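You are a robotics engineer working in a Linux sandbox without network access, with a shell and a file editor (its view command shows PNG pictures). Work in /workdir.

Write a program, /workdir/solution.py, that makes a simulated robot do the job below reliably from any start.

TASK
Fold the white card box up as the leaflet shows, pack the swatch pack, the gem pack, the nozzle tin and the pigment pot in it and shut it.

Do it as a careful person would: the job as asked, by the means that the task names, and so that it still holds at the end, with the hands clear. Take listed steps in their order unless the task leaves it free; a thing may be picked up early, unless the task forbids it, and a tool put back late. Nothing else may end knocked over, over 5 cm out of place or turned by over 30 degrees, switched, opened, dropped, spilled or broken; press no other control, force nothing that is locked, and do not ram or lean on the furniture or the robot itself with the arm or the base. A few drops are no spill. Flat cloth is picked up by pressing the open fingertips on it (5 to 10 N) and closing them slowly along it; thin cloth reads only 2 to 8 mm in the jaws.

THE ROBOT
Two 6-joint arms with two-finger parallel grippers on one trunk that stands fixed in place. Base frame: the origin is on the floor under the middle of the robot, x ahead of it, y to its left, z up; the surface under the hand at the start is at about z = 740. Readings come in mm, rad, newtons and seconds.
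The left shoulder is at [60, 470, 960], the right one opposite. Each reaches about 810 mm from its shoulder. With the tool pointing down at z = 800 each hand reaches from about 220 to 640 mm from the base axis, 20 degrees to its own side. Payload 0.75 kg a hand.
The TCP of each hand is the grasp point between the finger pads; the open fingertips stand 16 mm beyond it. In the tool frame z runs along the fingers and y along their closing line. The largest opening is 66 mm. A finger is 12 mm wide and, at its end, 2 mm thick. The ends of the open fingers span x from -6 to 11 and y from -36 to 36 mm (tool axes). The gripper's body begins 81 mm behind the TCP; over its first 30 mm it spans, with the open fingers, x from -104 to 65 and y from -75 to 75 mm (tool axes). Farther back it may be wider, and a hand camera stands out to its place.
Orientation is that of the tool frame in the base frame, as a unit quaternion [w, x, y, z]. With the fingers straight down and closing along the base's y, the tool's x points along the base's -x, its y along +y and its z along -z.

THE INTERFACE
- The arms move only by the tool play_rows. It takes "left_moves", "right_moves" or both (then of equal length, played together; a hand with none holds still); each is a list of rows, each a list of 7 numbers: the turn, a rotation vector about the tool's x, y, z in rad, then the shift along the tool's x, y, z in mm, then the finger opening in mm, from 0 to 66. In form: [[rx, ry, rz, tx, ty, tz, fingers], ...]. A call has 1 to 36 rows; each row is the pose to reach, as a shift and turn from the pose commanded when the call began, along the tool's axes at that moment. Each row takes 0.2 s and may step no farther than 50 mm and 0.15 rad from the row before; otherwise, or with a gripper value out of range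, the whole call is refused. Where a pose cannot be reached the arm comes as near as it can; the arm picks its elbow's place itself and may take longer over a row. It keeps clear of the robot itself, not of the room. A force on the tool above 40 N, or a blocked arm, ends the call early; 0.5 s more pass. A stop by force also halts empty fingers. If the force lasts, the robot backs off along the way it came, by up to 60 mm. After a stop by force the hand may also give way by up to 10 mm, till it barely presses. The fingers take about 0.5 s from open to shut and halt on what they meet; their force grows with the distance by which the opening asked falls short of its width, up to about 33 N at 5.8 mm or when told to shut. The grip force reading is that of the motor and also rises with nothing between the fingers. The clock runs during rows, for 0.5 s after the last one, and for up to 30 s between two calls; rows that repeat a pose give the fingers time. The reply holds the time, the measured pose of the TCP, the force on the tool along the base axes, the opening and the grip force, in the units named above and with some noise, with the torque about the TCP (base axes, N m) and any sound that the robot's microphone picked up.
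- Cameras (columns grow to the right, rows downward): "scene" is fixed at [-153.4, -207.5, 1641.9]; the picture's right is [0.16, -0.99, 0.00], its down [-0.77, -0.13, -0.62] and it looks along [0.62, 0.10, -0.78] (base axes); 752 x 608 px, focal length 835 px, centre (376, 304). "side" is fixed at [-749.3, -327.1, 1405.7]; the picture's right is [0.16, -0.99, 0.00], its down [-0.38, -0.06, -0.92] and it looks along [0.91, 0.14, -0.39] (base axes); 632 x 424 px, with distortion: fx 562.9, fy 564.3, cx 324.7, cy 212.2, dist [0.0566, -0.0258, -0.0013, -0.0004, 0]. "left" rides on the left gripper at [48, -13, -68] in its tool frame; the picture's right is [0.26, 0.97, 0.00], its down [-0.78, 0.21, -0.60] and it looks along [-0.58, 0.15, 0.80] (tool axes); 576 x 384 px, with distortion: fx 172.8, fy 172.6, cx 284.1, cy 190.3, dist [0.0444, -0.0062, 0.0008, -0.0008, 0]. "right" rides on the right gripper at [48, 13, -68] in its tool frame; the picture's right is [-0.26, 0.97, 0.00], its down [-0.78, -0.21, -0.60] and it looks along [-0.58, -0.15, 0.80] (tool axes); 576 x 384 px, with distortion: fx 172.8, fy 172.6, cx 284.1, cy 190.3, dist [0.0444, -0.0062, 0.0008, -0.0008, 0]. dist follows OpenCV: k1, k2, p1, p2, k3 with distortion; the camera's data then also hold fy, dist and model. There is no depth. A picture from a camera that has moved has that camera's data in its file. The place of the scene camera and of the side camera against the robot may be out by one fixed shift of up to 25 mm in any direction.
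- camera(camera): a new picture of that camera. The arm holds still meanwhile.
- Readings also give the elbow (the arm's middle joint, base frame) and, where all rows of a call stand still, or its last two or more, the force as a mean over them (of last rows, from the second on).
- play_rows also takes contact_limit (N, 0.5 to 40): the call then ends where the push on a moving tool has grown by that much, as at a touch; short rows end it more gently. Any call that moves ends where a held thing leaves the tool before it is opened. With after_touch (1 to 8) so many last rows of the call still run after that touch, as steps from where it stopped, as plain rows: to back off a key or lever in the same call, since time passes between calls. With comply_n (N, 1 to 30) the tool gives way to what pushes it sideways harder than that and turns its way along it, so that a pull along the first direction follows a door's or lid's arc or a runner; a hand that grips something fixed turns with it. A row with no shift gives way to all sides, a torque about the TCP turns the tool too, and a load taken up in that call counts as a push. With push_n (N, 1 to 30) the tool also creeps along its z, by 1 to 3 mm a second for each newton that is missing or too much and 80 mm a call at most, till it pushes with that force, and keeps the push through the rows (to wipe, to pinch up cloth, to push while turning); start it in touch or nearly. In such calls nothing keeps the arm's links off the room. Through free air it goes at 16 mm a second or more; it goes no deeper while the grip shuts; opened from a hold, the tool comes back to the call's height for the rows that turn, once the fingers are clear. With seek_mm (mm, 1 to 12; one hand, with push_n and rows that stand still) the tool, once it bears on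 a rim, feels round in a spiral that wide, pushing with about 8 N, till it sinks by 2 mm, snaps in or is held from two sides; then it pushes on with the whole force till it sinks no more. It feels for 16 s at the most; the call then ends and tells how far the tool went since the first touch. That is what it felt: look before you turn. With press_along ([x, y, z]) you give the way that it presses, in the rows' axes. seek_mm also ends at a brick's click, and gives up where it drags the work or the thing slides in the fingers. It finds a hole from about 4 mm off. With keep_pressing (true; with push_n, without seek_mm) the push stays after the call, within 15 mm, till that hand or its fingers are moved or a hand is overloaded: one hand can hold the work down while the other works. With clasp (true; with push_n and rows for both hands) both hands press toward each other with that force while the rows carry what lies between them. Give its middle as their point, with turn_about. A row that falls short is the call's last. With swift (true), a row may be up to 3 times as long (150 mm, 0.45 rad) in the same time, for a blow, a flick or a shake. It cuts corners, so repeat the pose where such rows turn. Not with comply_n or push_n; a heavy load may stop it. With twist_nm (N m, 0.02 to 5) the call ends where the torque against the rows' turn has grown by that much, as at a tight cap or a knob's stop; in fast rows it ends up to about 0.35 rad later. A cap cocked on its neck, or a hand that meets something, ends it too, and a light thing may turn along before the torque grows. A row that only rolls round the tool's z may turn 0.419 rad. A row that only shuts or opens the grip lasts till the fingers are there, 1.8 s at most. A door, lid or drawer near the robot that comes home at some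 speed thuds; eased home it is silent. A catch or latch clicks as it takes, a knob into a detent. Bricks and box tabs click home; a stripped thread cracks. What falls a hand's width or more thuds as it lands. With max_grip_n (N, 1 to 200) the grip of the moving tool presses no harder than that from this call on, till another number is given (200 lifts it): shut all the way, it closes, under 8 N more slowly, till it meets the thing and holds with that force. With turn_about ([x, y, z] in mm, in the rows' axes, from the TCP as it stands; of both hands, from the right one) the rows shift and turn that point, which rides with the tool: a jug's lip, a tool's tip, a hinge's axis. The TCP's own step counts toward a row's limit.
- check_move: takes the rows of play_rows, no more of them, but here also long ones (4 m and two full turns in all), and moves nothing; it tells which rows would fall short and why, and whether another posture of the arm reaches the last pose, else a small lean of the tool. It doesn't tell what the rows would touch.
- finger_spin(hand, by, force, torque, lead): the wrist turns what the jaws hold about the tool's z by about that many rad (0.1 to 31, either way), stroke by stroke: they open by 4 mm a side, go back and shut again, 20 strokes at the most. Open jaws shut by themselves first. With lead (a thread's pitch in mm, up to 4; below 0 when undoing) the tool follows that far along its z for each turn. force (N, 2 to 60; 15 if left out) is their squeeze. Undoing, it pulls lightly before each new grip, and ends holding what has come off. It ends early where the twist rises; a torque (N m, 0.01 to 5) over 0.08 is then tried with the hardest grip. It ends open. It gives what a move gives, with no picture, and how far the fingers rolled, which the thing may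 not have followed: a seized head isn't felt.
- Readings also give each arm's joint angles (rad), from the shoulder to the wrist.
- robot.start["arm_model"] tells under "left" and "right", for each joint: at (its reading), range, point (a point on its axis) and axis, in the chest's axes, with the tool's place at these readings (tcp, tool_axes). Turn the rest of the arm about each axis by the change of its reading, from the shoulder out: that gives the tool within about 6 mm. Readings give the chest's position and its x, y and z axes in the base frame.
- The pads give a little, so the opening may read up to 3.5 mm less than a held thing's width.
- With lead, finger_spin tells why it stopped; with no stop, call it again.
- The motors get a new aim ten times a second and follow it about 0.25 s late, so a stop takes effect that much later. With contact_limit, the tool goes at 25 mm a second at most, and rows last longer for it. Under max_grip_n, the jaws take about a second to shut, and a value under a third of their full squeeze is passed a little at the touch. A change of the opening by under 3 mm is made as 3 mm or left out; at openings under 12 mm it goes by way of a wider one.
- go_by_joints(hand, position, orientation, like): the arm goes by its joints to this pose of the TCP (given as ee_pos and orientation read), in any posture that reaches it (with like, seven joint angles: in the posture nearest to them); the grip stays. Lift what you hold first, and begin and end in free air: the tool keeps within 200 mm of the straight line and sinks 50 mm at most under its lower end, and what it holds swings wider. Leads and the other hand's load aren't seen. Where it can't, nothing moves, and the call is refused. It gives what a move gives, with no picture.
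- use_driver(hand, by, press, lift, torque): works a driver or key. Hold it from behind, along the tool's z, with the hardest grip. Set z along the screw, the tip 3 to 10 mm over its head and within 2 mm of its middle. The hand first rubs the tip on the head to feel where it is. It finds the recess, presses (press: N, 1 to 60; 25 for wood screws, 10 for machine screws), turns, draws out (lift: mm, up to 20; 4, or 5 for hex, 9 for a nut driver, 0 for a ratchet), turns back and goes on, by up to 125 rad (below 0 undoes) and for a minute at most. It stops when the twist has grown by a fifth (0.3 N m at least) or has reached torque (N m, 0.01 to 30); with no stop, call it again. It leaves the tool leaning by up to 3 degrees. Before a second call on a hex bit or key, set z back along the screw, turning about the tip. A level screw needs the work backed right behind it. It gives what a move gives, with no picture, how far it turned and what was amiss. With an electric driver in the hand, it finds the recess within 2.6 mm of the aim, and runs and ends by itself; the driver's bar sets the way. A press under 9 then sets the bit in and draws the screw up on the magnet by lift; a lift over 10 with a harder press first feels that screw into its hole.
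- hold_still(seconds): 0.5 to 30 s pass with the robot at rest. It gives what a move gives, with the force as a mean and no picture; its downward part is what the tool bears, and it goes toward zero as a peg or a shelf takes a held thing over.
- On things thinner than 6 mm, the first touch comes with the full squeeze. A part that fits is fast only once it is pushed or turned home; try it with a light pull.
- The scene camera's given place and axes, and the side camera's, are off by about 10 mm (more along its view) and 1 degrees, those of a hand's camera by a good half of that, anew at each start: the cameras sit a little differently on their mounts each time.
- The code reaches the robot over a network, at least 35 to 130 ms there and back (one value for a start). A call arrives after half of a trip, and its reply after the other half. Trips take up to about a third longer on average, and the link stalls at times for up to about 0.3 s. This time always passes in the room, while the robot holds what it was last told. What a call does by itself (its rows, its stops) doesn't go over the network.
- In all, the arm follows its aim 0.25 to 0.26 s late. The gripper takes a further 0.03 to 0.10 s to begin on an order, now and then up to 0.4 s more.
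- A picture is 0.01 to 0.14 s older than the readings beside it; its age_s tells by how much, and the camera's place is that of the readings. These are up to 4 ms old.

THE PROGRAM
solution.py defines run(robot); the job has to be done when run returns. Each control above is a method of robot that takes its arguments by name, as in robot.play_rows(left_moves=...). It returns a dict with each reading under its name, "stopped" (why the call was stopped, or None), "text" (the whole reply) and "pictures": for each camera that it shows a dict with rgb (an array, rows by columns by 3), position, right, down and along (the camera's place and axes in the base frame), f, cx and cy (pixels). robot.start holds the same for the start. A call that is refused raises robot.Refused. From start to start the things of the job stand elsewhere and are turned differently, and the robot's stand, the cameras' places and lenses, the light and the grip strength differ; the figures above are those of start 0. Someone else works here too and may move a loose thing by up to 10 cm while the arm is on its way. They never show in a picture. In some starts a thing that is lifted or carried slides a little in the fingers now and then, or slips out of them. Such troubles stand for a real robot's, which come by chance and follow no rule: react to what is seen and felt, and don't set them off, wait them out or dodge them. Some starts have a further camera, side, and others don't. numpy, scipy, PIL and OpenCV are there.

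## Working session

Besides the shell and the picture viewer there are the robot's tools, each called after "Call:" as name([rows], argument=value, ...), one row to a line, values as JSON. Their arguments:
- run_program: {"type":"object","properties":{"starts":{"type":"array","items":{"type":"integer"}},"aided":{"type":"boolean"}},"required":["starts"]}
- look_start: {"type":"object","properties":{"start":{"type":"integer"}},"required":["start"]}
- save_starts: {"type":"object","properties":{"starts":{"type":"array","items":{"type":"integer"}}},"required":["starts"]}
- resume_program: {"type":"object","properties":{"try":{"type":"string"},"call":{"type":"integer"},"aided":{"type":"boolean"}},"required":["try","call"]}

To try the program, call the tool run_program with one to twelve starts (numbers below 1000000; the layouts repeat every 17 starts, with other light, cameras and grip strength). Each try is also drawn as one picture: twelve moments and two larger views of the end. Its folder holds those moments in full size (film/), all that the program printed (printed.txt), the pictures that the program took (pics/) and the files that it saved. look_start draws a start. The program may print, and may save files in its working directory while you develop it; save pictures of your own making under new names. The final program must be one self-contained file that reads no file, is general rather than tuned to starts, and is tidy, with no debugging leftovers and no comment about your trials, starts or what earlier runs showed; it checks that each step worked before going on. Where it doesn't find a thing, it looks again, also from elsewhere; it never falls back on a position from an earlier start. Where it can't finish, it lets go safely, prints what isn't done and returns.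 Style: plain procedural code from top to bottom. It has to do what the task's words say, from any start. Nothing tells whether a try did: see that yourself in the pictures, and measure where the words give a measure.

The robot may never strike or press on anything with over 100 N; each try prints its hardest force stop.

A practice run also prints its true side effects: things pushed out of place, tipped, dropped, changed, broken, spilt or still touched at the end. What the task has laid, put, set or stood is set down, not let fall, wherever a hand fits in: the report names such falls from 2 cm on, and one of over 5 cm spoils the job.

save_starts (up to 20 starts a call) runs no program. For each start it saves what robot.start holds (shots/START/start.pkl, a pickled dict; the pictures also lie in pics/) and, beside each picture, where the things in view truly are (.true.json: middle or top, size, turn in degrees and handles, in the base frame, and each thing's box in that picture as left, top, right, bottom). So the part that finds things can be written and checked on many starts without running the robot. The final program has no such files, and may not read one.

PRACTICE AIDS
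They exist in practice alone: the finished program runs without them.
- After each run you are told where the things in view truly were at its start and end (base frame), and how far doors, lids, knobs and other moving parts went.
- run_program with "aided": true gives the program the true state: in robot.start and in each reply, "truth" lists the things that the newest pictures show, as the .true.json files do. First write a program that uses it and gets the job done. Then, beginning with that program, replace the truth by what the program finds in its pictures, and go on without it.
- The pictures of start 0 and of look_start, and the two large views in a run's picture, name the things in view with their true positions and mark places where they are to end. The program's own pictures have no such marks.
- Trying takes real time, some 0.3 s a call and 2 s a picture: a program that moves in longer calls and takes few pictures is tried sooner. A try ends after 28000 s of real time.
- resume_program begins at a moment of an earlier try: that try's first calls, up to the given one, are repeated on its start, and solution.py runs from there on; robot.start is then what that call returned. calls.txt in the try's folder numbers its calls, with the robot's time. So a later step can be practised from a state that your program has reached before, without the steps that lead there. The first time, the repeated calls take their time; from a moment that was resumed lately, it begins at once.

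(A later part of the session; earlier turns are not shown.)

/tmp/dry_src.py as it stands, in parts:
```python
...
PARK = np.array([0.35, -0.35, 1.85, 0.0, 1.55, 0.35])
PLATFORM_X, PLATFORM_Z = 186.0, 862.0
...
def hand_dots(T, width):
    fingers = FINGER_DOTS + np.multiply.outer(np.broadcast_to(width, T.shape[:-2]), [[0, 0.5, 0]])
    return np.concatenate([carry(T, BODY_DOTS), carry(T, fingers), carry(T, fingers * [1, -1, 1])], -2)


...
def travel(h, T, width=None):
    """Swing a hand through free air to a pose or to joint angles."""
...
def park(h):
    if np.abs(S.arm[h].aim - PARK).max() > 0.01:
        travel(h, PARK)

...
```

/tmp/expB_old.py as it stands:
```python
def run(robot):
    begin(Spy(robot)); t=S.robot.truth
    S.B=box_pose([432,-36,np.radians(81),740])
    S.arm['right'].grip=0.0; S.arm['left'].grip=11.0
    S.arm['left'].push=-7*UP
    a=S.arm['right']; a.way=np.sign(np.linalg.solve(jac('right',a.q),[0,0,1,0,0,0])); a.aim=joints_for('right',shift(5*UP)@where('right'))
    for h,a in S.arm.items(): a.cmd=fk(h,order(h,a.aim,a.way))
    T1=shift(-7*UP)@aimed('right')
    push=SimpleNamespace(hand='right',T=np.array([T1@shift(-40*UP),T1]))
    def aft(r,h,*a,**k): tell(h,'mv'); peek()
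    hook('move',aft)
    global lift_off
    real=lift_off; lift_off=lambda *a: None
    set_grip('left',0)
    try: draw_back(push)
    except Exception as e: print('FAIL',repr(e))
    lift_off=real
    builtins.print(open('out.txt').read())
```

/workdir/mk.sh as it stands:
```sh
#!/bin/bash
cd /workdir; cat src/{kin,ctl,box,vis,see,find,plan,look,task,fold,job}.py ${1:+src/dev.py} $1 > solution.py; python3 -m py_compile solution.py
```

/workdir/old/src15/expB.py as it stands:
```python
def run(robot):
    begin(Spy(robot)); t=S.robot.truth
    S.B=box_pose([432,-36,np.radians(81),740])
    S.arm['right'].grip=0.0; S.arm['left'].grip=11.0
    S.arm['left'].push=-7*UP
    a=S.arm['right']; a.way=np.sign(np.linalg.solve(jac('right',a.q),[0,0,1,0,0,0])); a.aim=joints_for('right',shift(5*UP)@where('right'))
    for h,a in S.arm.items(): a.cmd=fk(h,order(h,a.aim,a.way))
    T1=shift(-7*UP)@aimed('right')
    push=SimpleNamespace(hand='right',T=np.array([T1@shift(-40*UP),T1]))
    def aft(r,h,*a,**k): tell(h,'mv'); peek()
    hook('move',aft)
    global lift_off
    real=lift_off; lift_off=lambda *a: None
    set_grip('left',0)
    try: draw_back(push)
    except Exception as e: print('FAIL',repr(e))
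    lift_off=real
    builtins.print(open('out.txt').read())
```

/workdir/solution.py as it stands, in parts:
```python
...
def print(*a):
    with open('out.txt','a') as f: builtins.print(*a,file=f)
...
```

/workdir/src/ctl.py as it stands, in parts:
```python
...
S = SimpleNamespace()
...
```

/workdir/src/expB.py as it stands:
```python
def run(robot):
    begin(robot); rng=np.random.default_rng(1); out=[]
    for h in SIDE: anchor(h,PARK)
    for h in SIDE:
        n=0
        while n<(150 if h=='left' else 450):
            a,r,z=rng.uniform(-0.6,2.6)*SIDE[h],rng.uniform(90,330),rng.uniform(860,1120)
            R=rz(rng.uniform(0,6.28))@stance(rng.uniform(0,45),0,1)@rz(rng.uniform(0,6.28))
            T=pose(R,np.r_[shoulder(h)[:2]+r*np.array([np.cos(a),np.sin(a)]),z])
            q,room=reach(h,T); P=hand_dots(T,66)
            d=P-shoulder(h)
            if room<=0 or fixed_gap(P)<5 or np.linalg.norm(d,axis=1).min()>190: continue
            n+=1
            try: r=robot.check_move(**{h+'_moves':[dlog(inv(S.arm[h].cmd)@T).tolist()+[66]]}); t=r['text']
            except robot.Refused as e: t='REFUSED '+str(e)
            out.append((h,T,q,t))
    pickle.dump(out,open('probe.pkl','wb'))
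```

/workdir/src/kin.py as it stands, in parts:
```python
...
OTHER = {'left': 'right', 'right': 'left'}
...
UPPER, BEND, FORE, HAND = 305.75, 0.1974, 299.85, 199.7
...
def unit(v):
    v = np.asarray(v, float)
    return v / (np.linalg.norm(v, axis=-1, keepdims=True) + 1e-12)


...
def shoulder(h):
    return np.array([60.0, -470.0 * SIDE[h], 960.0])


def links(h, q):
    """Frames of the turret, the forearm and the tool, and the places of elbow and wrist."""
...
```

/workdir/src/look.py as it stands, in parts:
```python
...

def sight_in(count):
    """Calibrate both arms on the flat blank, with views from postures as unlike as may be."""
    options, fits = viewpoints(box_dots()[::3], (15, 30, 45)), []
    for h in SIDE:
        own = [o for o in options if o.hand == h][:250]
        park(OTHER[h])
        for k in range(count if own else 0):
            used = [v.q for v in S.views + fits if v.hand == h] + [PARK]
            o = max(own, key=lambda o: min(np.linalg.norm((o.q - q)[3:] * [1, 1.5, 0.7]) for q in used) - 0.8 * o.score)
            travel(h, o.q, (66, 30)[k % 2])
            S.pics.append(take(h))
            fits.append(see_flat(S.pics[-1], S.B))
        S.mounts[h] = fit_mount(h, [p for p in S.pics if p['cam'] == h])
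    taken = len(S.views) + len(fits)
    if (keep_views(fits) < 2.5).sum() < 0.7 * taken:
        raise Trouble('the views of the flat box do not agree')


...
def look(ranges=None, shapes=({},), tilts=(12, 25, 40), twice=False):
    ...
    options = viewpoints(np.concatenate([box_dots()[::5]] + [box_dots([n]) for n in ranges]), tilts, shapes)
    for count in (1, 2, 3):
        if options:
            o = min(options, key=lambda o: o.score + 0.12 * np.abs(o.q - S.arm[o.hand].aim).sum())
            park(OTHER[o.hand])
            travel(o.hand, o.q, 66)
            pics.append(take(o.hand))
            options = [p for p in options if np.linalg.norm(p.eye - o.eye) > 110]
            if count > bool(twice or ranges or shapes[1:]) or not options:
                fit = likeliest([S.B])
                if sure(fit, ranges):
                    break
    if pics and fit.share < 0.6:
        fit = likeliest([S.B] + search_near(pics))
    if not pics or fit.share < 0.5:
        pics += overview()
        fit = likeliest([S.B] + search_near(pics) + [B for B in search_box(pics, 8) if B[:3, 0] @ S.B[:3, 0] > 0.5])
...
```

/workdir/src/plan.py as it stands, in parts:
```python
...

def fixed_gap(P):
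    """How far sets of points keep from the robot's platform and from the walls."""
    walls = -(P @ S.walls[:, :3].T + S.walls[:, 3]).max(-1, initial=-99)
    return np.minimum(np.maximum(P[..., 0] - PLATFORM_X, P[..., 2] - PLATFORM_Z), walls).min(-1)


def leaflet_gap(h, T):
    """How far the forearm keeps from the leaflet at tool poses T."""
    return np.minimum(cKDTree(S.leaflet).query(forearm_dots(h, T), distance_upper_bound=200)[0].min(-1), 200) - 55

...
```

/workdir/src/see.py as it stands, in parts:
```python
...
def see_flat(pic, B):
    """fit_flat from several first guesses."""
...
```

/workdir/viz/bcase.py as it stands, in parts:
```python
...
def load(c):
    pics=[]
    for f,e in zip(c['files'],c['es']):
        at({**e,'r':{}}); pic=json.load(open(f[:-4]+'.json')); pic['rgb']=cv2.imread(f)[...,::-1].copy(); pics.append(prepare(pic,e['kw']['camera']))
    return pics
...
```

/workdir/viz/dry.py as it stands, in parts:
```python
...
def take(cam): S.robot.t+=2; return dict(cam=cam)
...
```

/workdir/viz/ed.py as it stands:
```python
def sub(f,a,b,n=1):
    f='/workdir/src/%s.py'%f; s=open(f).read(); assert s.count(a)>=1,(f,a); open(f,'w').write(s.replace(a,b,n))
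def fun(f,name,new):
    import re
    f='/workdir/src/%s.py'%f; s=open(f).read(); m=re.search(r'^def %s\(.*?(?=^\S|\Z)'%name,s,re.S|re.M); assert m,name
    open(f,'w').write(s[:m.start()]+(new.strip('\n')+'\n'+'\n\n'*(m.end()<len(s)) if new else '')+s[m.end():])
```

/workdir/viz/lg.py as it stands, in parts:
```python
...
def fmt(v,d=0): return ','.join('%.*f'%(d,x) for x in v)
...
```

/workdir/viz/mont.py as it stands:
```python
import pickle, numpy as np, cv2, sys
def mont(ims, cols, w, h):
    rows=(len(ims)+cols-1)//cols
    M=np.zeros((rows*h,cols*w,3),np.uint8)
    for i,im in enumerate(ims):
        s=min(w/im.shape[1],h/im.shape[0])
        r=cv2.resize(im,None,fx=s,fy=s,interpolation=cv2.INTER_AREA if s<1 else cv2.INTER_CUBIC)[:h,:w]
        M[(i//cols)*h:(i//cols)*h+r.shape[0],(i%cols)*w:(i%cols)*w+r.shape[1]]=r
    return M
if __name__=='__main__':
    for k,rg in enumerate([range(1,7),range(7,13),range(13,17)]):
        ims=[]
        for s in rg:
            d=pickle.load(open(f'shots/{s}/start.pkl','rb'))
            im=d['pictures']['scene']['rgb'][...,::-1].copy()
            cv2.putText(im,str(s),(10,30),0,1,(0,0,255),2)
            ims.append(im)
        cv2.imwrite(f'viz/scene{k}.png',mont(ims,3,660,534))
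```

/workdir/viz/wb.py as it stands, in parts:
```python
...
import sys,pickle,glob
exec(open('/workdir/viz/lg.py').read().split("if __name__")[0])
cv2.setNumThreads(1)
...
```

Call:
run_program(starts=[148])

```text
start 148: the program ran to its end; ended at 51 s after 602 calls; force stops 0; side effects: none; picture: runs/097_start148/film.png
truly, at the start (base frame, mm): white card box middle [286.0, -304.0, 741.0], turned 118.0 degrees; swatch pack middle [359.0, -69.0, 750.0], turned -8.0 degrees; white card box inside top [285.0, -305.0, 743.0], turned 118.0 degrees; gem pack middle [521.0, -199.0, 750.0], turned -26.0 degrees; nozzle tin middle [476.0, 36.0, 750.0], turned 62.0 degrees; pigment pot middle [424.0, 100.0, 751.0], turned -35.0 degrees; white card box front wall middle [378.0, -256.0, 741.0], turned to -0.0 degrees (shut 90.0, open 0.0); white card box wall top middle [404.0, -242.0, 741.0], turned to -0.0 degrees (shut 90.0, open 0.0); white card box right front ear middle [325.0, -156.0, 741.0], turned to -0.0 degrees (shut 90.0, open 0.0); white card box inner wall middle [430.0, -229.0, 741.0], turned to -0.0 degrees (shut 90.0, open 0.0); white card box left front ear middle [429.0, -357.0, 741.0], turned to -0.0 degrees (shut 90.0, open 0.0); white card box left side middle [338.0, -404.0, 741.0], turned to -0.0 degrees (shut 90.0, open 0.0); box leaflet middle [501.0, -502.0, 873.0], turned -149.0 degrees; white card box right side middle [234.0, -204.0, 741.0], turned to -0.0 degrees (shut 90.0, open 0.0); white card box back wall middle [195.0, -352.0, 741.0], turned to -0.0 degrees (shut 90.0, open 0.0); white card box left back ear middle [247.0, -451.0, 741.0], turned to 0.0 degrees (shut 90.0, open 0.0)
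truly, at the end (base frame, mm): white card box middle [286.0, -304.0, 741.0], turned 118.0 degrees; swatch pack middle [359.0, -69.0, 750.0], turned -8.0 degrees; white card box inside top [285.0, -305.0, 743.0], turned 118.0 degrees; gem pack middle [521.0, -199.0, 750.0], turned -26.0 degrees; nozzle tin middle [476.0, 36.0, 750.0], turned 62.0 degrees; pigment pot middle [424.0, 100.0, 751.0], turned -35.0 degrees; box leaflet middle [501.0, -502.0, 873.0], turned -149.0 degrees; white card box left side middle [338.0, -404.0, 741.0], turned to -0.0 degrees (shut 90.0, open 0.0); white card box left back ear middle [247.0, -451.0, 741.0], turned to 0.0 degrees (shut 90.0, open 0.0); white card box left front ear middle [429.0, -357.0, 741.0], turned to -0.0 degrees (shut 90.0, open 0.0); white card box back wall middle [195.0, -352.0, 741.0], turned to -0.0 degrees (shut 90.0, open 0.0); white card box front wall middle [378.0, -256.0, 741.0], turned to -0.0 degrees (shut 90.0, open 0.0); white card box wall top middle [404.0, -242.0, 741.0], turned to -0.0 degrees (shut 90.0, open 0.0); white card box inner wall middle [430.0, -229.0, 741.0], turned to -0.0 degrees (shut 90.0, open 0.0); white card box right side middle [234.0, -204.0, 741.0], turned to -0.0 degrees (shut 90.0, open 0.0); white card box left lid wing middle [152.0, -489.0, 741.0], turned to 0.0 degrees (shut 90.0, open 0.0)
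truly, parts that move: white card box front wall turns from 90 (shut) to 0 (open) degrees: -0 at the start, -0 to -0 on the way, -0 at the end; white card box wall top turns from 90 (shut) to 0 (open) degrees: -0 at the start, -0 to -0 on the way, -0 at the end; white card box right front ear turns from 90 (shut) to 0 (open) degrees: -0 at the start, -0 to -0 on the way, -0 at the end; white card box inner wall turns from 90 (shut) to 0 (open) degrees: -0 at the start, -0 to -0 on the way, -0 at the end; white card box left front ear turns from 90 (shut) to 0 (open) degrees: -0 at the start, -0 to -0 on the way, -0 at the end; white card box left side turns from 90 (shut) to 0 (open) degrees: -0 at the start, -0 to -0 on the way, -0 at the end; white card box right side turns from 90 (shut) to 0 (open) degrees: -0 at the start, -0 to -0 on the way, -0 at the end; white card box back wall turns from 90 (shut) to 0 (open) degrees: -0 at the start, -0 to -0 on the way, -0 at the end
```

```bash
cd /workdir && cp old/solution_093.py solution.py && cat > /tmp/probe.py <<'E'
import sys; sys.argv=sys.argv[:1]
exec(open('/workdir/viz/lg.py').read())
from collections import Counter
O=pickle.load(open('/workdir/runs/097_start148/probe.pkl','rb'))
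c=Counter(re.sub(r'-?[\d.]+','#',t.split('clock')[0])[:260] for h,T,q,t in O)
for k,v in c.most_common(): print(v,repr(k))
print(O[0][3][:700])
E
python3 /tmp/probe.py
```

```text
439 'every row is in reach'
84 'right hand would fall short: row # (row #: joint # at its end (# is at the shoulder); short by # mm and # rad; another posture of the arm reaches the last pose)'
24 'left hand would fall short: row # (row #: joint # at its end (# is at the shoulder); short by # mm and # rad; another posture of the arm reaches the last pose)'
17 "right hand would fall short: row # (row #: the arm would meet the robot's body; short by # mm and # rad; no clear posture reaches the last pose from here)"
16 "right hand would fall short: row # (row #: the arm would meet the robot's body; short by # mm and # rad; no clear posture reaches the last pose from here; it does with the tool turned by [#, #, #] rad about the base axes)"
6 "left hand would fall short: row # (row #: the arm would meet the robot's body; short by # mm and # rad; no clear posture reaches the last pose from here; it does with the tool turned by [#, #, #] rad about the base axes)"
5 'right hand would fall short: row # (row #: joint # at its end (# is at the shoulder); short by # mm and # rad; no clear posture reaches the last pose from here; it does with the tool turned by [#, #, #] rad about the base axes)'
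3 "left hand would fall short: row # (row #: the arm would meet the robot's body; short by # mm and # rad; no clear posture reaches the last pose from here)"
2 "right hand would fall short: row # (row #: the arm can't take that pose from this posture; short by # mm and # rad; another posture of the arm reaches the last pose)"
1 'left hand would fall short: row # (row #: joint # at its end (# is at the shoulder); short by # mm and # rad; no clear posture reaches the last pose from here; it does with the tool turned by [#, #, #] rad about the base axes)'
1 'left hand would fall short: row # (row #: joint # at its end (# is at the shoulder); short by # mm and # rad; no clear posture reaches the last pose from here)'
1 'right hand would fall short: row # (row #: joint # at its end (# is at the shoulder); short by # mm and # rad; no clear posture reaches the last pose from here)'
1 "right hand would fall short: row # (row #: the arm would meet the robot's body; short by # mm and # rad; another posture of the arm reaches the last pose)"
left hand would fall short: row 1 (row 1: joint 6 at its end (1 is at the shoulder); short by 39.0 mm and 0.175 rad; another posture of the arm reaches the last pose)
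```

```bash
cd /workdir && cat > /tmp/probe.py <<'E'
import sys; sys.argv=sys.argv[:1]
exec(open('/workdir/viz/lg.py').read())
O=pickle.load(open('/workdir/runs/097_start148/probe.pkl','rb'))
bad=np.array(['no clear' in t for h,T,q,t in O]); print(bad.sum())
def feats(h,T,q):
    P=hand_dots(T,66); d=P-shoulder(h); el=links(h,q)[3]; u=unit(el-shoulder(h)); t=np.clip(d@u,0,UPPER)
    col=np.hypot(d[:,0],d[:,1])
    return [np.maximum(col,d[:,2]+20).min(), np.linalg.norm(d,axis=1).min(), np.linalg.norm(d-t[:,None]*u,axis=1).min(), np.hypot(*(T[:2,3]-shoulder(h)[:2])), np.maximum(P[:,0]-PLATFORM_X,P[:,2]-PLATFORM_Z).min(), T[2,3]]
F=np.array([feats(h,T,q) for h,T,q,t in O])
for f,(h,T,q,t) in sorted(zip(F.tolist(),O),key=lambda x:-x[0][0]):
    if 'no clear' in t and f[0]>45: print(fmt(f),h,fmt(T[:3,3]),fmt(q,2),t[40:80])
for a in range(0,160,15):
    m=(F[:,0]>=a)&(F[:,0]<a+15); print(a,m.sum(),bad[m].sum())
E
python3 /tmp/probe.py
```

```text
50
155,176,142,153,197,1081 left -71,391,1081 -3.07,-0.52,2.12,-0.49,1.95,1.39 : joint 1 at its end (1 is at the should
91,91,91,126,20,887 left -7,363,887 2.28,-0.22,2.53,-0.10,1.30,-0.01 : the arm would meet the robot's body; s
89,92,90,133,15,893 right 106,-345,893 1.46,-0.27,2.53,-0.17,1.30,-1.42 1: the arm would meet the robot's body; 
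85,85,85,144,22,886 right 201,-439,886 0.46,-0.41,2.62,-0.19,1.12,2.48 1: the arm would meet the robot's body; 
83,87,43,109,82,948 right -32,-413,948 2.80,-0.79,2.59,-0.11,1.42,-2.64 1: joint 6 at its end (1 is at the shoul
82,85,85,119,24,887 right 175,-502,887 -0.44,-0.26,2.56,0.10,1.30,0.79 1: the arm would meet the robot's body; 
80,81,80,127,17,904 right 16,-351,904 2.60,-0.22,2.58,-0.42,1.42,0.58 1: the arm would meet the robot's body; 
73,73,67,103,51,919 left 25,373,919 2.27,-0.43,2.57,-0.18,1.45,2.73 : the arm would meet the robot's body; s
71,64,39,148,58,927 left -66,392,927 2.33,-0.59,2.57,0.20,1.24,2.64 : the arm would meet the robot's body; s
67,70,70,106,24,905 right 111,-377,905 0.73,-0.30,2.56,0.18,1.42,-2.14 1: the arm would meet the robot's body; 
65,62,42,103,136,1022 left 159,442,1022 -1.62,-1.05,2.61,0.61,2.11,-2.84 : the arm would meet the robot's body; s
65,65,65,153,16,888 right -5,-332,888 2.27,-0.71,2.79,-0.26,0.89,2.53 1: the arm would meet the robot's body; 
64,66,66,101,44,922 right 157,-441,922 0.73,-0.28,2.52,-0.21,1.54,-0.78 1: the arm would meet the robot's body; 
63,69,69,132,43,910 left 179,528,910 -0.88,-0.52,2.62,0.29,1.27,1.07 : the arm would meet the robot's body; s
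63,46,21,139,50,915 right -46,-380,915 2.60,-0.66,2.64,-0.12,1.16,-2.99 1: joint 6 at its end (1 is at the shoul
63,67,67,103,48,915 left 155,509,915 0.25,-0.23,2.56,-0.31,1.53,-0.34 : the arm would meet the robot's body; s
61,61,48,122,49,926 right 24,-354,926 1.21,-0.73,2.69,0.39,1.34,-2.99 1: joint 6 at its end (1 is at the shoul
56,57,57,112,23,891 right 151,-405,891 0.85,-0.58,2.70,-0.14,1.19,0.29 1: the arm would meet the robot's body; 
54,58,57,107,16,889 right 134,-393,889 0.50,-0.39,2.64,0.17,1.28,1.00 1: the arm would meet the robot's body; 
52,48,47,111,63,927 right -8,-383,927 1.99,-0.84,2.68,0.14,1.29,-1.75 1: joint 6 at its end (1 is at the shoul
51,52,52,126,18,876 right 178,-514,876 -0.13,-0.56,2.74,-0.16,1.04,-1.50 1: the arm would meet the robot's body; 
51,44,7,95,64,937 right -5,-400,937 1.52,-1.14,2.76,0.35,1.45,2.57 1: the arm would meet the robot's body; 
50,54,54,95,87,956 right 75,-377,956 1.88,-0.76,2.57,-0.21,1.55,2.02 1: the arm would meet the robot's body; 
48,52,52,99,70,935 right 158,-483,935 -0.19,-1.01,2.71,0.03,1.33,-2.53 1: the arm would meet the robot's body; 
46,51,49,101,51,918 right 27,-375,918 1.61,-0.65,2.65,0.15,1.37,1.05 1: the arm would meet the robot's body; 
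46,51,51,105,69,933 right 51,-366,933 1.79,-0.90,2.68,-0.08,1.33,-0.70 1: the arm would meet the robot's body; 
46,39,39,94,70,932 right 150,-498,932 -0.22,-0.91,2.68,-0.04,1.37,-0.57 1: the arm would meet the robot's body; 
45,47,47,107,16,879 left 167,474,879 0.08,-0.70,2.79,-0.07,1.08,0.02 : the arm would meet the robot's body; s
0 1 1
15 10 10
30 17 11
45 28 11
60 50 10
75 68 5
90 68 1
105 69 0
120 75 0
135 97 0
150 68 1
```

```bash
cd /workdir && cat src/task.py
```

```text
# ---------------------------------------------------------------- coming down on things

def arrive(o, hover=8.0):
    """Come down from the first pose of an option to just over its second, and correct the sag there."""
    move(o.hand, shift(hover * UP) @ o.T[1], 12)
    settle(o.hand)


def press(o, force):
    """Set the fingertips down on the box."""
    travel(o.hand, o.T[0], o.width[0])
    check_box(o.hand)
    arrive(o)
    move(o.hand, shift(-UP) @ o.T[1], 2.5)
    lean(o.hand, -force * UP)


def lift_off(h, rise=70.0):
    S.arm[h].push = np.zeros(3)
    move(h, shift(6 * UP) @ aimed(h), 3)
    move(h, shift((rise - 6) * UP) @ aimed(h), 16)


def let_go():
    """Stop pushing, ease the jaws and lift whichever hand is low."""
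    S.held = None
    for h, a in S.arm.items():
        a.push, a.bias, a.aim, a.adrift = np.zeros(3), np.zeros(6), a.q, True
        low = S.B[2, 3] + 110 - where(h)[2, 3]
        if low > 0:
            try:
                set_grip(h, min(S.reading[h + '_grip_width'] + 10, 66))
                lift_off(h, low + 10)
            except (Trouble, S.robot.Refused) as trouble:
                print('While letting go:', trouble)


# ---------------------------------------------------------------- carrying the items

SLOTS = {'swatch pack': (-28, 32), 'gem pack': (-32, -32), 'nozzle tin': (29, -32), 'pigment pot': (35, 32)}
ITEM_GRIP = 9


def is_round(name):
    return np.ptp(ITEMS[name][:, 0]) < np.ptp(ITEMS[name][:, 1]) + 1


def plan_grasps(name):
    """Ways to take an item across its width: squarely by its middle or, failing that, by one end and askew."""
    half, width, dots = ITEMS[name][:, 0].max(), np.ptp(ITEMS[name][:, 1]), np.concatenate([raised_dots(), room_dots(name)])
    odd = [(5, 0, 0)] if is_round(name) else list(product((0.55 * half, -0.55 * half), (0, 15, -15, 28, -28), (0, 12, -12)))
    for ways in ([(0, 0, 0)], odd):
        options = []
        for (along, skew, slant), yaw, tilt in product(ways, range(0, 360, 20 if is_round(name) else 180), range(-50, 51, 5 if ways is odd else 10)):
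            R = rz(np.radians(yaw + skew + 90)) @ stance(tilt, slant, 1)
            T = S.items[name] @ pose(R, rz(np.radians(yaw)) @ [along, 0, 12.5 + abs(slant) / 4] - R @ [TIP[0], 0, 8])
            span = (width + 12 * abs(np.sin(np.radians(skew)))) / np.cos(np.radians(skew)) + abs(slant) / 4
            options += [option(h, [shift(85 * UP) @ T, T], min(span + gap, 66), abs(tilt) / 60 + 6 / gap + abs(skew) / 30 + abs(slant) / 12,
                               tilt=abs(tilt), span=span, square=ways is not odd) for h, gap in product(SIDE, (26, 12))]
        options = ranked(options, dots)
        if options:
            break
    return options


def plan_carry(name, goals):
    """How to take an item and set it down at one of the goals, each a pose and a cost; into the box it goes only in a square grip."""
    at, grasps, options = S.items[name], plan_grasps(name), []
    for g in [g for kind in product(SIDE, range(0, 51, 5)) for g in [g for g in grasps if (g.hand, g.tilt) == kind][:3]]:
        for goal, cost in goals:
            T, boxed = goal @ inv(at) @ g.T[1], goal[2, 3] > S.B[2, 3] + 1
            if g.square or not boxed:
                options.append(option(g.hand, [shift((72 if boxed else 40) * UP) @ T, T], min(g.span + 11, 66), g.score + cost, grasp=g, goal=goal))
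    return best(options, np.concatenate([raised_dots(), room_dots(name)]), 'carry the ' + name, lambda o: approachable(o) and approachable(o.grasp))


def hover_over(name, plan):
    """Hold a hand over an item and look at it, till it is seen where it was expected; gives the plan for it as it lies."""
    for _ in range(4):
        o, before = plan(), S.items[name]
        park(OTHER[o.hand])
        travel(o.hand, o.grasp.T[0], 66)
        found = find_item(name, [take(o.hand)])
        if not found:
            seek_item(name)
            found = [S.items[name]]
        off = place_of(before)[2] - place_of(found[0])[2]
        S.items[name] = found[0] @ pose(rz(off if is_round(name) else np.pi * np.round(off / np.pi)), [0, 0, 0])
        if np.linalg.norm((S.items[name] - before)[:3, 3]) < 15:
            o = plan()
            park(OTHER[o.hand])
            travel(o.hand, o.grasp.T[0], o.grasp.width[0])
            return o
    raise Trouble('the %s does not show from close by' % name)


def carry_item(name, goals):
    """Pick an item up and set it down at one of the goals."""
    o = hover_over(name, lambda: plan_carry(name, goals()))
    h, grasp, width = o.hand, o.grasp, np.ptp(ITEMS[name][:, 1])
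    arrive(grasp, 24)
    move(h, grasp.T[1], 5)
    set_grip(h, 0, ITEM_GRIP)
    if not width - 8 < S.reading[h + '_grip_width'] < grasp.span + 4:
        raise Trouble('the %s is not in the jaws' % name)
    S.held, S.in_hand = name, inv(where(h)) @ S.items[name]
    S.in_hand[1, 3] = 0
    S.former.pop(name, None)
    over, down = shift(o.goal[:3, 3] - apply(o.T[1], S.in_hand[:3, 3])) @ o.T
    try:
        lift_off(h, over[2, 3] - down[2, 3])
        travel(h, over)
        if o.goal[2, 3] > S.B[2, 3] + 1:
            check_box(h)
        arrive(option(h, [over, down], 0), 26)
        if S.reading[h + '_grip_width'] < width - 8:
            raise Trouble('the %s has slipped' % name)
        move(h, shift(-2 * UP) @ down, 4)
    except Trouble:
        if S.reading[h + '_grip_width'] > width - 8:
            put_back(h, grasp)
        raise
    S.held, S.items[name] = None, o.goal
    set_grip(h, o.width[0])
    lift_off(h, over[2, 3] - down[2, 3])


def put_back(h, grasp):
    lift_off(h, max(grasp.T[0][2, 3] - aimed(h)[2, 3], 10))
    travel(h, grasp.T[0])
    move(h, grasp.T[1], 6)


def free_places(name, keep_off, nearer=0.0):
    """Poses on the bare table for an item, clear of the points given and of all other things, also of where these last lay."""
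    spots = GRID[::3, ::3].reshape(-1, 3) * [1, 1, 0] + S.B[2, 3] * UP
    things = np.concatenate([room_dots(name)] + [apply(T, ITEMS[n]) for n, T in S.former.items() if n != name])
    room = [cKDTree(P[:, :2]).query(spots[:, :2])[0] - spare for P, spare in ((keep_off, 25), (things, 0), (S.leaflet, 30))]
    room = np.min(room + [on_table(spots) + 15, spots[:, 0] - PLATFORM_X - 30], 0) - ITEMS[name][:, 0].max() - 22
    goals, trip = [], np.linalg.norm(spots - S.items[name][:3, 3], axis=1) / 500 + np.maximum(np.abs(spots[:, 1]) - 500, 0) / 150
    for h in SIDE:
        far = np.linalg.norm((spots - shoulder(h))[:, :2], axis=1)
        cost = np.maximum(far - 520 + nearer, 0) / 70 + np.maximum(far - 620, 0) / 25 + trip + np.exp(-room / 20)
        for k in [k for k in np.argsort(cost) if room[k] > 0 and 300 < far[k] < 720][:25]:
            home = np.arctan2(*(spots[k] - shoulder(h))[1::-1])
            goals += [(box_pose([*spots[k, :2], home + a, spots[k, 2]]), cost[k]) for a in np.radians(np.arange(0, 360, 45 if is_round(name) else 90))]
    return goals


def clear_way(places, margin, later=()):
    """Set aside the items that lie where the box is to stand or to pass, if may be also clear of where it is to go later."""
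    soon, ever = [np.concatenate([apply(box_pose(x) @ inv(S.B), box_dots()) for x in row]) for row in (places, [*places, *later])]
    tree = cKDTree(soon[:, :2])
    for name in [n for n in ITEMS if n not in S.packed]:
        def goals():
            return free_places(name, ever) + [(T, cost + 2) for T, cost in free_places(name, soon) * bool(later)]
        persist(lambda: tree.query(apply(S.items[name], ITEMS[name])[:, :2])[0].min() > margin,
                lambda: carry_item(name, goals), None, 'the %s lies in the way' % name)


def in_box(name):
    """Whether an item lies on the floor of the box, clear of where the wings and the flap come down."""
    P = apply(inv(S.B) @ S.items[name], ITEMS[name])
    return bool(-72 < P[:, 0].min() and P[:, 0].max() < 64 and np.abs(P[:, 1]).max() < 78)


def pack(name):
    """Put an item into its place in the box, by way of a handier place where one grip will not do."""
    def slot():
        u, v = SLOTS[name]
        behind = [apply(inv(S.B) @ S.items[n], ITEMS[n])[:, 0].max() for n in S.packed if SLOTS[n][1] == v]
        half = ITEMS[name][:, 0].max()
        u = min(max([u] + [end + half + 6 for end in behind]), 56.5 - half)
        return [(S.B @ pose(rz(np.radians(a)), [u, v, CARD]), 0.0) for a in range(0, 360, 20 if is_round(name) else 180)]
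    try:
        plan_carry(name, slot())
    except Trouble:
        return carry_item(name, lambda: free_places(name, box_dots(), 100))
    carry_item(name, slot)
    found = find_item(name, look(), CARD) or find_item(name, look(twice=True), CARD)
    if found:
        S.items[name] = found[0]
    if in_box(name):
        S.packed.add(name)


# ---------------------------------------------------------------- sliding the box

HANDY = np.array([402.0, 5.0, np.radians(92)])
BASE_SPOTS = [(u, v, CARD) for u in (-35, -10, 15, 35) for v in (-44, -22, 0, 22, 44)]


def toward(goal):
    step = np.r_[goal[:3], S.B[2, 3]] - place_of(S.B)
    step[2] = (step[2] + np.pi) % (2 * np.pi) - np.pi
    return step


def standing_room(places):
    """For poses of the box, how far it keeps from the leaflet and the walls, and how far its base lies within the table."""
    own, T = apply(inv(S.B), box_dots()[::2]), np.array([box_pose(x) for x in places])
    P = carry(T, own)
    walls = -(P @ S.walls[:, :3].T + S.walls[:, 3]).max((1, 2), initial=-99)
    return np.minimum(cKDTree(S.leaflet).query(P)[0].min(1), walls), on_table(carry(T, prism(SQUARE * [55, 80], 0))).min(1)


def standing_places():
    """Poses in which the box stands free between the arms, the handiest first."""
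    places = np.array([[*HANDY + [x, y, np.radians(a)], S.B[2, 3]] for x, y, a in product(range(-70, 41, 10), range(-105, 61, 15), range(-36, 37, 6))])
    clear, borne = standing_room(places)
    cost = (((places[:, :3] - HANDY) / [20, 35, 0.25]) ** 2).sum(1) + 8 * np.exp(-clear / 25) + 3 * np.exp(-borne / 12)
    return [places[k] for k in np.argsort(cost) if clear[k] > 20 and borne[k] > 0]


def plan_slide(goal):
    """The hands' paths for the next leg toward a pose, and the poses on the way: one hand shifts the box, two also turn it."""
    now, step = place_of(S.B), toward(goal)
    inside = [(73, 0, 56.5)] if S.packed else [(35, 0, CARD), (0, 0, CARD), (20, 40, CARD), (20, -40, CARD)] + [(105, 0, CARD)] * bool(S.ang['front wall'] < 3)
    on_lid = [(u, v, CARD) for u in (-215, -170) for v in (-30, 0, 30)] * bool(S.ang['back wall'] < 6)
    shares = [(1, 1), (0.5, 0.5)] * bool(abs(step[2]) > 0.04) + [(0.6, 0), (0.3, 0)] * bool(abs(step[2]) > 0.04 and np.hypot(*step[:2]) > 30)
    for along, round_ in shares + [(1, 0)] * bool(np.hypot(*step[:2]) > 6) + [(0, 0.5)] * bool(abs(step[2]) > 0.1):
        places = [now + step * [along, along, round_, 0] * f for f in np.linspace(0, 1, 6)]
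        clear, borne = standing_room(places)
        if clear.min() < min(clear[0], 14) - 3 or borne.min() < min(borne[0], 0) - 25:
            continue
        moves = [box_pose(x) @ inv(S.B) for x in places]
        dots, found = [np.concatenate([apply(D, raised_dots()), S.leaflet]) for D in moves[:1] + moves], []
        for spots in [inside] + [on_lid] * bool(round_):
            options = [option(o.hand, [o.T[0]] + [D @ o.T[1] for D in moves], 0, o.cost - abs(apply(inv(S.B), o.T[1, :3, 3])[0]) / 200 * round_)
                       for o in holds(spots, [0])]
            found.append(ranked(options, dots))
        if all(found) and not round_:
            return found[0][:1], places
        pairs = [(a.score + b.score + 1.5 * strain(arm_gaps(h, a.T[1:], a.width[1:], b.T[1:], b.width[1:]).diagonal().min(keepdims=True) - 15), a, b)
                 for h in SIDE for a in [o for o in found[0] if o.hand == h][:12] for b in [o for o in found[-1] if o.hand != h][:12]]
        score, *pair = min(pairs, key=lambda p: p[0], default=[99])
        if score < 50:
            return pair, places
    raise Trouble('no way fits to slide the box')


def slide_leg(goal):
    """Press the fingertips on the box and slide it toward a pose."""
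    hands, places = plan_slide(goal)
    clear_way(places, 30, [places[-1] + (toward(goal) - toward(places[-1])) * f for f in np.linspace(0.2, 1, 5)])
    if len(hands) == 1:
        park(OTHER[hands[0].hand])
    else:
        park(hands[1].hand)
    for o in hands:
        press(o, 8)
    start = {o.hand: where(o.hand)[:3, 3] - aimed(o.hand)[:3, 3] for o in hands}
    rows = int(max(np.linalg.norm(o.T[2, :3, 3] - o.T[1, :3, 3]) for o in hands) / 6) + 1
    play({o.hand: [joints_for(o.hand, shift(-UP) @ A @ dpose(dlog(inv(A) @ T) * (k + 1) / rows))
                   for A, T in zip(o.T[1:], o.T[2:]) for k in range(rows)] for o in hands})
    play({h: [joints_for(h, shift((miss - where(h)[:3, 3] + aimed(h)[:3, 3]) * [1, 1, 0]) @ aimed(h))] for h, miss in start.items()}, ramp=3)
    moved = box_pose(places[-1]) @ inv(S.B)
    S.items.update({name: moved @ S.items[name] for name in S.packed})
    S.B = moved @ S.B
    for o in hands:
        lift_off(o.hand)


def slide(goal, near=7.0):
    persist(lambda: np.hypot(*toward(goal)[:2]) < near and abs(toward(goal)[2]) < 0.05, lambda: slide_leg(goal), {}, 'the box does not slide into place', 8)


def feasible(plan, place):
    """Whether a step could be planned with the box at a pose, with some room to spare."""
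    kept = S.B, S.items
    S.B, S.items, S.slack = box_pose(place), {}, 5.0
    try:
        return bool(plan())
    except Trouble:
        return False
    finally:
        (S.B, S.items), S.slack = kept, 0.0


def fitted(plan):
    """Plan a step, first sliding the box to where the arms can do it if need be."""
    clear_way([place_of(S.B)], 25)
    try:
        return plan()
    except Trouble:
        places = standing_places()
    for _ in range(30):
        if places and feasible(plan, places[0]):
            slide(places[0])
            clear_way([place_of(S.B)], 45)
            break
        places = [x for x in places if np.linalg.norm((x - places[0])[:3] / [14, 20, 0.13]) > 1]
    return plan()


def attempt(action):
    """Whether an action ran to its end; if not, the hands let go."""
    try:
        action()
        S.trusted = False
        return True
    except (Trouble, S.robot.Refused) as trouble:
        print('Trying again:', trouble)
        let_go()
        return False


def persist(done, action, ranges, failure, tries=5, shapes=({},)):
    """Repeat an action, and unless it worked and `ranges` is None a look at the box, till it is done."""
    for _ in range(tries):
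        if done():
            return
        if not attempt(action) or ranges is not None:
            look(ranges, shapes)
    if not done():
        raise Stuck(failure)
```

```bash
cd /workdir && cp /tmp/expB_old.py src/expB.py && cat > /tmp/e1.py <<'E'
exec(open('/workdir/viz/ed.py').read())
fun('plan','fixed_gap','''
def fixed_gap(P):
    """How far sets of points keep from the robot's platform, from the bases of its arms and from the walls."""
    (x, y, z), base = np.moveaxis(P, -1, 0), shoulder('left')
    platform = np.maximum(x - PLATFORM_X, z - PLATFORM_Z)
    bases = np.maximum(np.hypot(x - base[0], np.abs(y) - base[1]) - 80, z - base[2] - 60)
    walls = -(P @ S.walls[:, :3].T + S.walls[:, 3]).max(-1, initial=-99)
    return np.min([platform, bases, walls], 0).min(-1)
''')
sub('look','''def sight_in(count):''','''def view_from(o, width=66):
    """The picture from a viewpoint in a list, which is empty if the arm does not get there."""
    try:
        park(OTHER[o.hand])
        travel(o.hand, o.q, width)
    except Trouble as trouble:
        print('Looking from elsewhere:', trouble)
        return []
    return [take(o.hand)]


def sight_in(count):''')
sub('look','''        own = [o for o in options if o.hand == h][:250]
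        park(OTHER[h])
        for k in range(count if own else 0):
            used = [v.q for v in S.views + fits if v.hand == h] + [PARK]
''','''        own = [o for o in options if o.hand == h][:250]
        used = [v.q for v in S.views if v.hand == h] + [PARK]
        for k in range(count if own else 0):
''')
sub('look','''            travel(h, o.q, (66, 30)[k % 2])
            S.pics.append(take(h))
            fits.append(see_flat(S.pics[-1], S.B))
''','''            used.append(o.q)
            for pic in view_from(o, (66, 30)[k % 2]):
                S.pics.append(pic)
                fits.append(see_flat(pic, S.B))
''')
sub('look','''            park(OTHER[o.hand])
            travel(o.hand, o.q, 66)
            pics.append(take(o.hand))
''','''            pics += view_from(o)
''')
sub('look','''            if count > bool(twice or ranges or shapes[1:]) or not options:''','''            if pics and (count > bool(twice or ranges or shapes[1:]) or not options):''')
E
python3 /tmp/e1.py && grep -n "def keep_views" -A32 src/see.py && nproc && (for L in "0 1 2 3" "4 5 6 7" "8 9 10 11" "12 13 14 15 16"; do python3 viz/dry.py $L > "/tmp/dry_${L%% *}.txt" 2>&1 & sleep 2; done; wait; cat /tmp/dry_{0,4,8,12}.txt | cut -c1-420)
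```

```text
(no output)
```

```bash
cd /workdir && grep -n "def keep_views" src/*.py; git diff --stat 2>/dev/null; diff old/src15/look.py src/look.py | head -70; nproc
```

```text
src/find.py:147:def keep_views(fits):
17a18,28
> def view_from(o, width=66):
>     """The picture from a viewpoint in a list, which is empty if the arm does not get there."""
>     try:
>         park(OTHER[o.hand])
>         travel(o.hand, o.q, width)
>     except Trouble as trouble:
>         print('Looking from elsewhere:', trouble)
>         return []
>     return [take(o.hand)]
> 
> 
23c34
<         park(OTHER[h])
---
>         used = [v.q for v in S.views if v.hand == h] + [PARK]
25d35
<             used = [v.q for v in S.views + fits if v.hand == h] + [PARK]
27,29c37,40
<             travel(h, o.q, (66, 30)[k % 2])
<             S.pics.append(take(h))
<             fits.append(see_flat(S.pics[-1], S.B))
---
>             used.append(o.q)
>             for pic in view_from(o, (66, 30)[k % 2]):
>                 S.pics.append(pic)
>                 fits.append(see_flat(pic, S.B))
90,92c101
<             park(OTHER[o.hand])
<             travel(o.hand, o.q, 66)
<             pics.append(take(o.hand))
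---
>             pics += view_from(o)
94c103
<             if count > bool(twice or ranges or shapes[1:]) or not options:
---
>             if pics and (count > bool(twice or ranges or shapes[1:]) or not options):
2
```

```bash
cd /workdir && sed -n 95,151p src/find.py; (for L in "0 1 2 3 4 5 6 7" "8 9 10 11 12 13 14 15 16"; do python3 viz/dry.py $L > "/tmp/dry_${L%% *}.txt" 2>&1 & sleep 3; done; wait; cat /tmp/dry_{0,8}.txt | cut -c1-420)
```

```text
    board = [(d, w, max(1.42 * d, 0)) for d in np.arange(-6, 190, 13) for w in np.arange(-220, 221, 22)]
    S.leaflet = apply(L, board + [(d, w, z) for d in range(60, 181, 30) for w in (-220, 220) for z in range(0, int(1.4 * d), 30)])


def on_table(P):
    """How far within the table's edges points lie."""
    return -(P @ S.table[:, :3].T + S.table[:, 3]).max(-1)


def fit_patch(pic, patch, shape):
    """The pose of a shape on the table that covers a patch of a picture, and its doubt in mm (None where it does not fit)."""
    C, spots = camera_pose(pic), np.argwhere(patch)[:, ::-1] + 0.5
    extent = (spots @ COMPASS.T).max(0) + 0.3
    size = np.mean(extent + np.roll(extent, 12))
    start = GRID.reshape(-1, 3)[np.linalg.norm(project(pic, C, GRID + 15 * UP) - spots.mean(0), axis=-1).argmin()]

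    def miss(x):
        return (project(pic, C, apply(box_pose([*x[:3], S.B[2, 3]]), shape)) @ COMPASS.T).max(0) + x[3] - extent
    fits = [solve(miss, x, x, [100, 100, 0.5, 3], 1.0, 6) for x in [np.r_[start[:2], a, 0] for a in (0, 0.8, 1.6, 2.4)]]
    x, _, r = min(fits, key=lambda fit: np.abs(fit[2]).mean())
    if np.abs(np.sort(r)[:18]).mean() < 0.4 + 0.016 * size and r.max() < 2 + 0.2 * size and abs(x[3]) < 1.3 + 0.035 * size and on_table(np.r_[x[:2], 0]) > -20:
        return (np.abs(r).mean() + 0.3 * abs(x[3]) + 0.5) * np.linalg.norm(start - C[:3, 3]) / pic['f'], box_pose([*x[:3], S.B[2, 3]])


def find_item(name, pics, floor=0.0):
    """The poses at which the pictures show an item that lies `floor` mm above the table, the surest first."""
    found = []
    for pic in pics:
        clear = np.maximum(pic['open'], pic['colour'].std(2) > 0.15 * pic['colour'].mean(2))
        for shape, colour in [p[1:] for p in PATCHES if p[0] == name]:
            mask = cv2.morphologyEx(colour(*np.moveaxis(pic['colour'], 2, 0)).astype(np.uint8), cv2.MORPH_CLOSE, np.ones((3, 3)))
            count, parts, stats, _ = cv2.connectedComponentsWithStats(mask)
            whole = [k for k in range(1, count) if 25 < stats[k, 4] < 30000 and clear[parts == k].mean() > 0.8]
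            found += [fit_patch(pic, parts == k, shape + floor * UP) for k in sorted(whole, key=lambda k: -stats[k, 4])[:6]]
    return [shift(floor * UP) @ B for _, B in sorted(filter(None, found), key=lambda f: f[0])]


def find_blank(pics):
    """Find the flat blank in the pictures and keep those that show it as views for the calibration."""
    tried = []
    for B in search_box(pics, 6):
        fits = [see_flat(pic, B) for pic in pics]
        tried.append((sum(max(f.agree - 0.55 * f.count, 0) for f in fits), B, fits))
        if sum(f.agree > max(0.75 * f.count, 250) for f in fits) > 1:
            break
    score, S.B, fits = max(tried, key=lambda t: t[0])
    if score < 40:
        raise Trouble('the flat box is not to be seen')
    S.places, S.views = [place_of(S.B)], []
    keep_views(fits)


def keep_views(fits):
    for f in fits:
        f.place = len(S.places) - 1
        S.views += [f] * bool(f.agree > max(70, 0.55 * f.count))
    return calibrate()
L0 376,-154,40 cpu 27 sim 1749 calls 704: |find_ever |centre_bl gem>548,278 noz>596,206 slide>402,5,92 |fold_side |fold_ears |fold_fron |fold_lid |pack_item swa>356,-346 swa>box gem>box noz>box pig>box |shut_box
L1 295,-124,32 cpu 27 sim 1787 calls 722: |find_ever |centre_bl swa>548,278 pig>596,350 slide>359,-38,32 slide>402,20,80 |fold_side |fold_ears |fold_fron |fold_lid slide>392,20,86 |pack_item swa>box gem>box noz>428,182 noz>box pig>box |shut_box
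L2 333,-16,96 cpu 24 sim 1637 calls 661: |find_ever |centre_bl gem>332,302 slide>392,-10,96 |fold_side |fold_ears |fold_fron |fold_lid |pack_item swa>box gem>box noz>box pig>box |shut_box
L3 378,-55,57 cpu 24 sim 1692 calls 676: |find_ever |centre_bl swa>572,398 slide>402,5,92 |fold_side |fold_ears |fold_fron |fold_lid |pack_item swa>box gem>box noz>box pig>box |shut_box
L4 304,-179,77 cpu 29 sim 1772 calls 716: |find_ever |centre_bl swa>308,-706 noz>572,206 pig>620,278 slide>412,-25,92 |fold_side slide>402,-40,92 |fold_ears |fold_fron |fold_lid |pack_item swa>box gem>500,134 gem>box noz>box pig>box |shut_box
L5 487,-49,105 cpu 24 sim 1701 calls 690: |find_ever |centre_bl gem>500,302 noz>308,278 slide>402,5,92 |fold_side |fold_ears |fold_fron |fold_lid |pack_item swa>box gem>box noz>box pig>box |shut_box
L6 344,-154,113 cpu 25 sim 1702 calls 687: |find_ever |centre_bl gem>500,326 pig>380,398 slide>402,5,92 |fold_side |fold_ears |fold_fron |fold_lid |pack_item swa>box gem>box noz>box pig>box |shut_box
L7 454,-114,113 cpu 26 sim 1695 calls 687: |find_ever |centre_bl swa>548,326 noz>404,302 slide>402,5,92 |fold_side |fold_ears |fold_fron |fold_lid |pack_item swa>box gem>box noz>box pig>box |shut_box
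L8 451,-26,92 cpu 24 sim 1651 calls 668: |find_ever |centre_bl gem>428,398 slide>402,5,92 |fold_side |fold_ears |fold_fron |fold_lid |pack_item swa>box gem>box noz>box pig>box |shut_box
L9 320,-30,121 cpu 26 sim 1703 calls 690: |find_ever |centre_bl swa>572,374 pig>524,278 slide>402,5,92 |fold_side |fold_ears |fold_fron |fold_lid |pack_item swa>box gem>box noz>box pig>box |shut_box
L10 293,-180,21 cpu 27 sim 1781 calls 722: |find_ever |centre_bl swa>572,230 gem>500,158 pig>356,-418 slide>364,-78,21 gem>620,158 slide>388,-44,54 slide>412,-10,86 |fold_side |fold_ears |fold_fron |fold_lid |pack_item swa>box gem>box noz>box pig>box |shut_box
L11 367,-51,120 cpu 27 sim 1737 calls 702: |find_ever |centre_bl swa>380,326 gem>500,326 noz>572,446 slide>402,5,92 |fold_side |fold_ears |fold_fron |fold_lid |pack_item swa>box gem>box noz>box pig>box |shut_box
L12 286,-304,28 cpu 30 sim 1888 calls 772: |find_ever |centre_bl swa>524,278 gem>620,-226 noz>596,206 pig>476,158 slide>356,-119,28 pig>476,206 slide>379,-57,60 pig>620,134 slide>402,5,92 |fold_side |fold_ears |fold_fron |fold_lid |pack_item swa>box gem>box noz>box pig>box |shut_box
L13 418,-43,91 cpu 22 sim 1670 calls 668: |find_ever |centre_bl pig>572,422 slide>402,5,91 |fold_side |fold_ears |fold_fron |fold_lid |pack_item swa>box gem>box noz>box pig>box |shut_box
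L14 342,-120,79 cpu 27 sim 1728 calls 692: |find_ever |centre_bl gem>308,-658 noz>548,254 pig>596,326 slide>402,5,86 |fold_side |fold_ears |fold_fron |fold_lid |pack_item swa>box gem>box noz>box pig>box |shut_box
L15 344,-46,69 cpu 22 sim 1648 calls 660: |find_ever |centre_bl slide>402,5,92 |fold_side |fold_ears |fold_fron |fold_lid |pack_item swa>box gem>box noz>box pig>box |shut_box
L16 436,-69,85 cpu 24 sim 1707 calls 689: |find_ever |centre_bl gem>548,302 noz>548,446 slide>402,5,92 |fold_side |fold_ears |fold_fron |fold_lid |pack_item swa>box gem>box noz>box pig>box |shut_box
```

```bash
cd /workdir && ./mk.sh && cat > /tmp/unused.py <<'E'
import ast,re
s=open('/workdir/solution.py').read(); t=ast.parse(s)
names=[]
for n in t.body:
    if isinstance(n,(ast.FunctionDef,ast.ClassDef)): names.append(n.name)
    elif isinstance(n,ast.Assign):
        for x in n.targets:
            names+=[y.id for y in ast.walk(x) if isinstance(y,ast.Name)]
    elif isinstance(n,(ast.Import,ast.ImportFrom)): names+=[(a.asname or a.name) for a in n.names]
print('unused',[n for n in names if len(re.findall(r'\b%s\b'%n,s))<2])
print('longest',max(len(l) for l in s.splitlines()),'lines',len(s.splitlines()))
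print([l for l in s.splitlines() if re.search(r'open\(|pickle|truth|imwrite|start \d|TODO',l)])
E
python3 /tmp/unused.py; cp solution.py old/solution_098.py; cp -r src old/src16
```

```text
unused []
longest 162 lines 2047
[]
```

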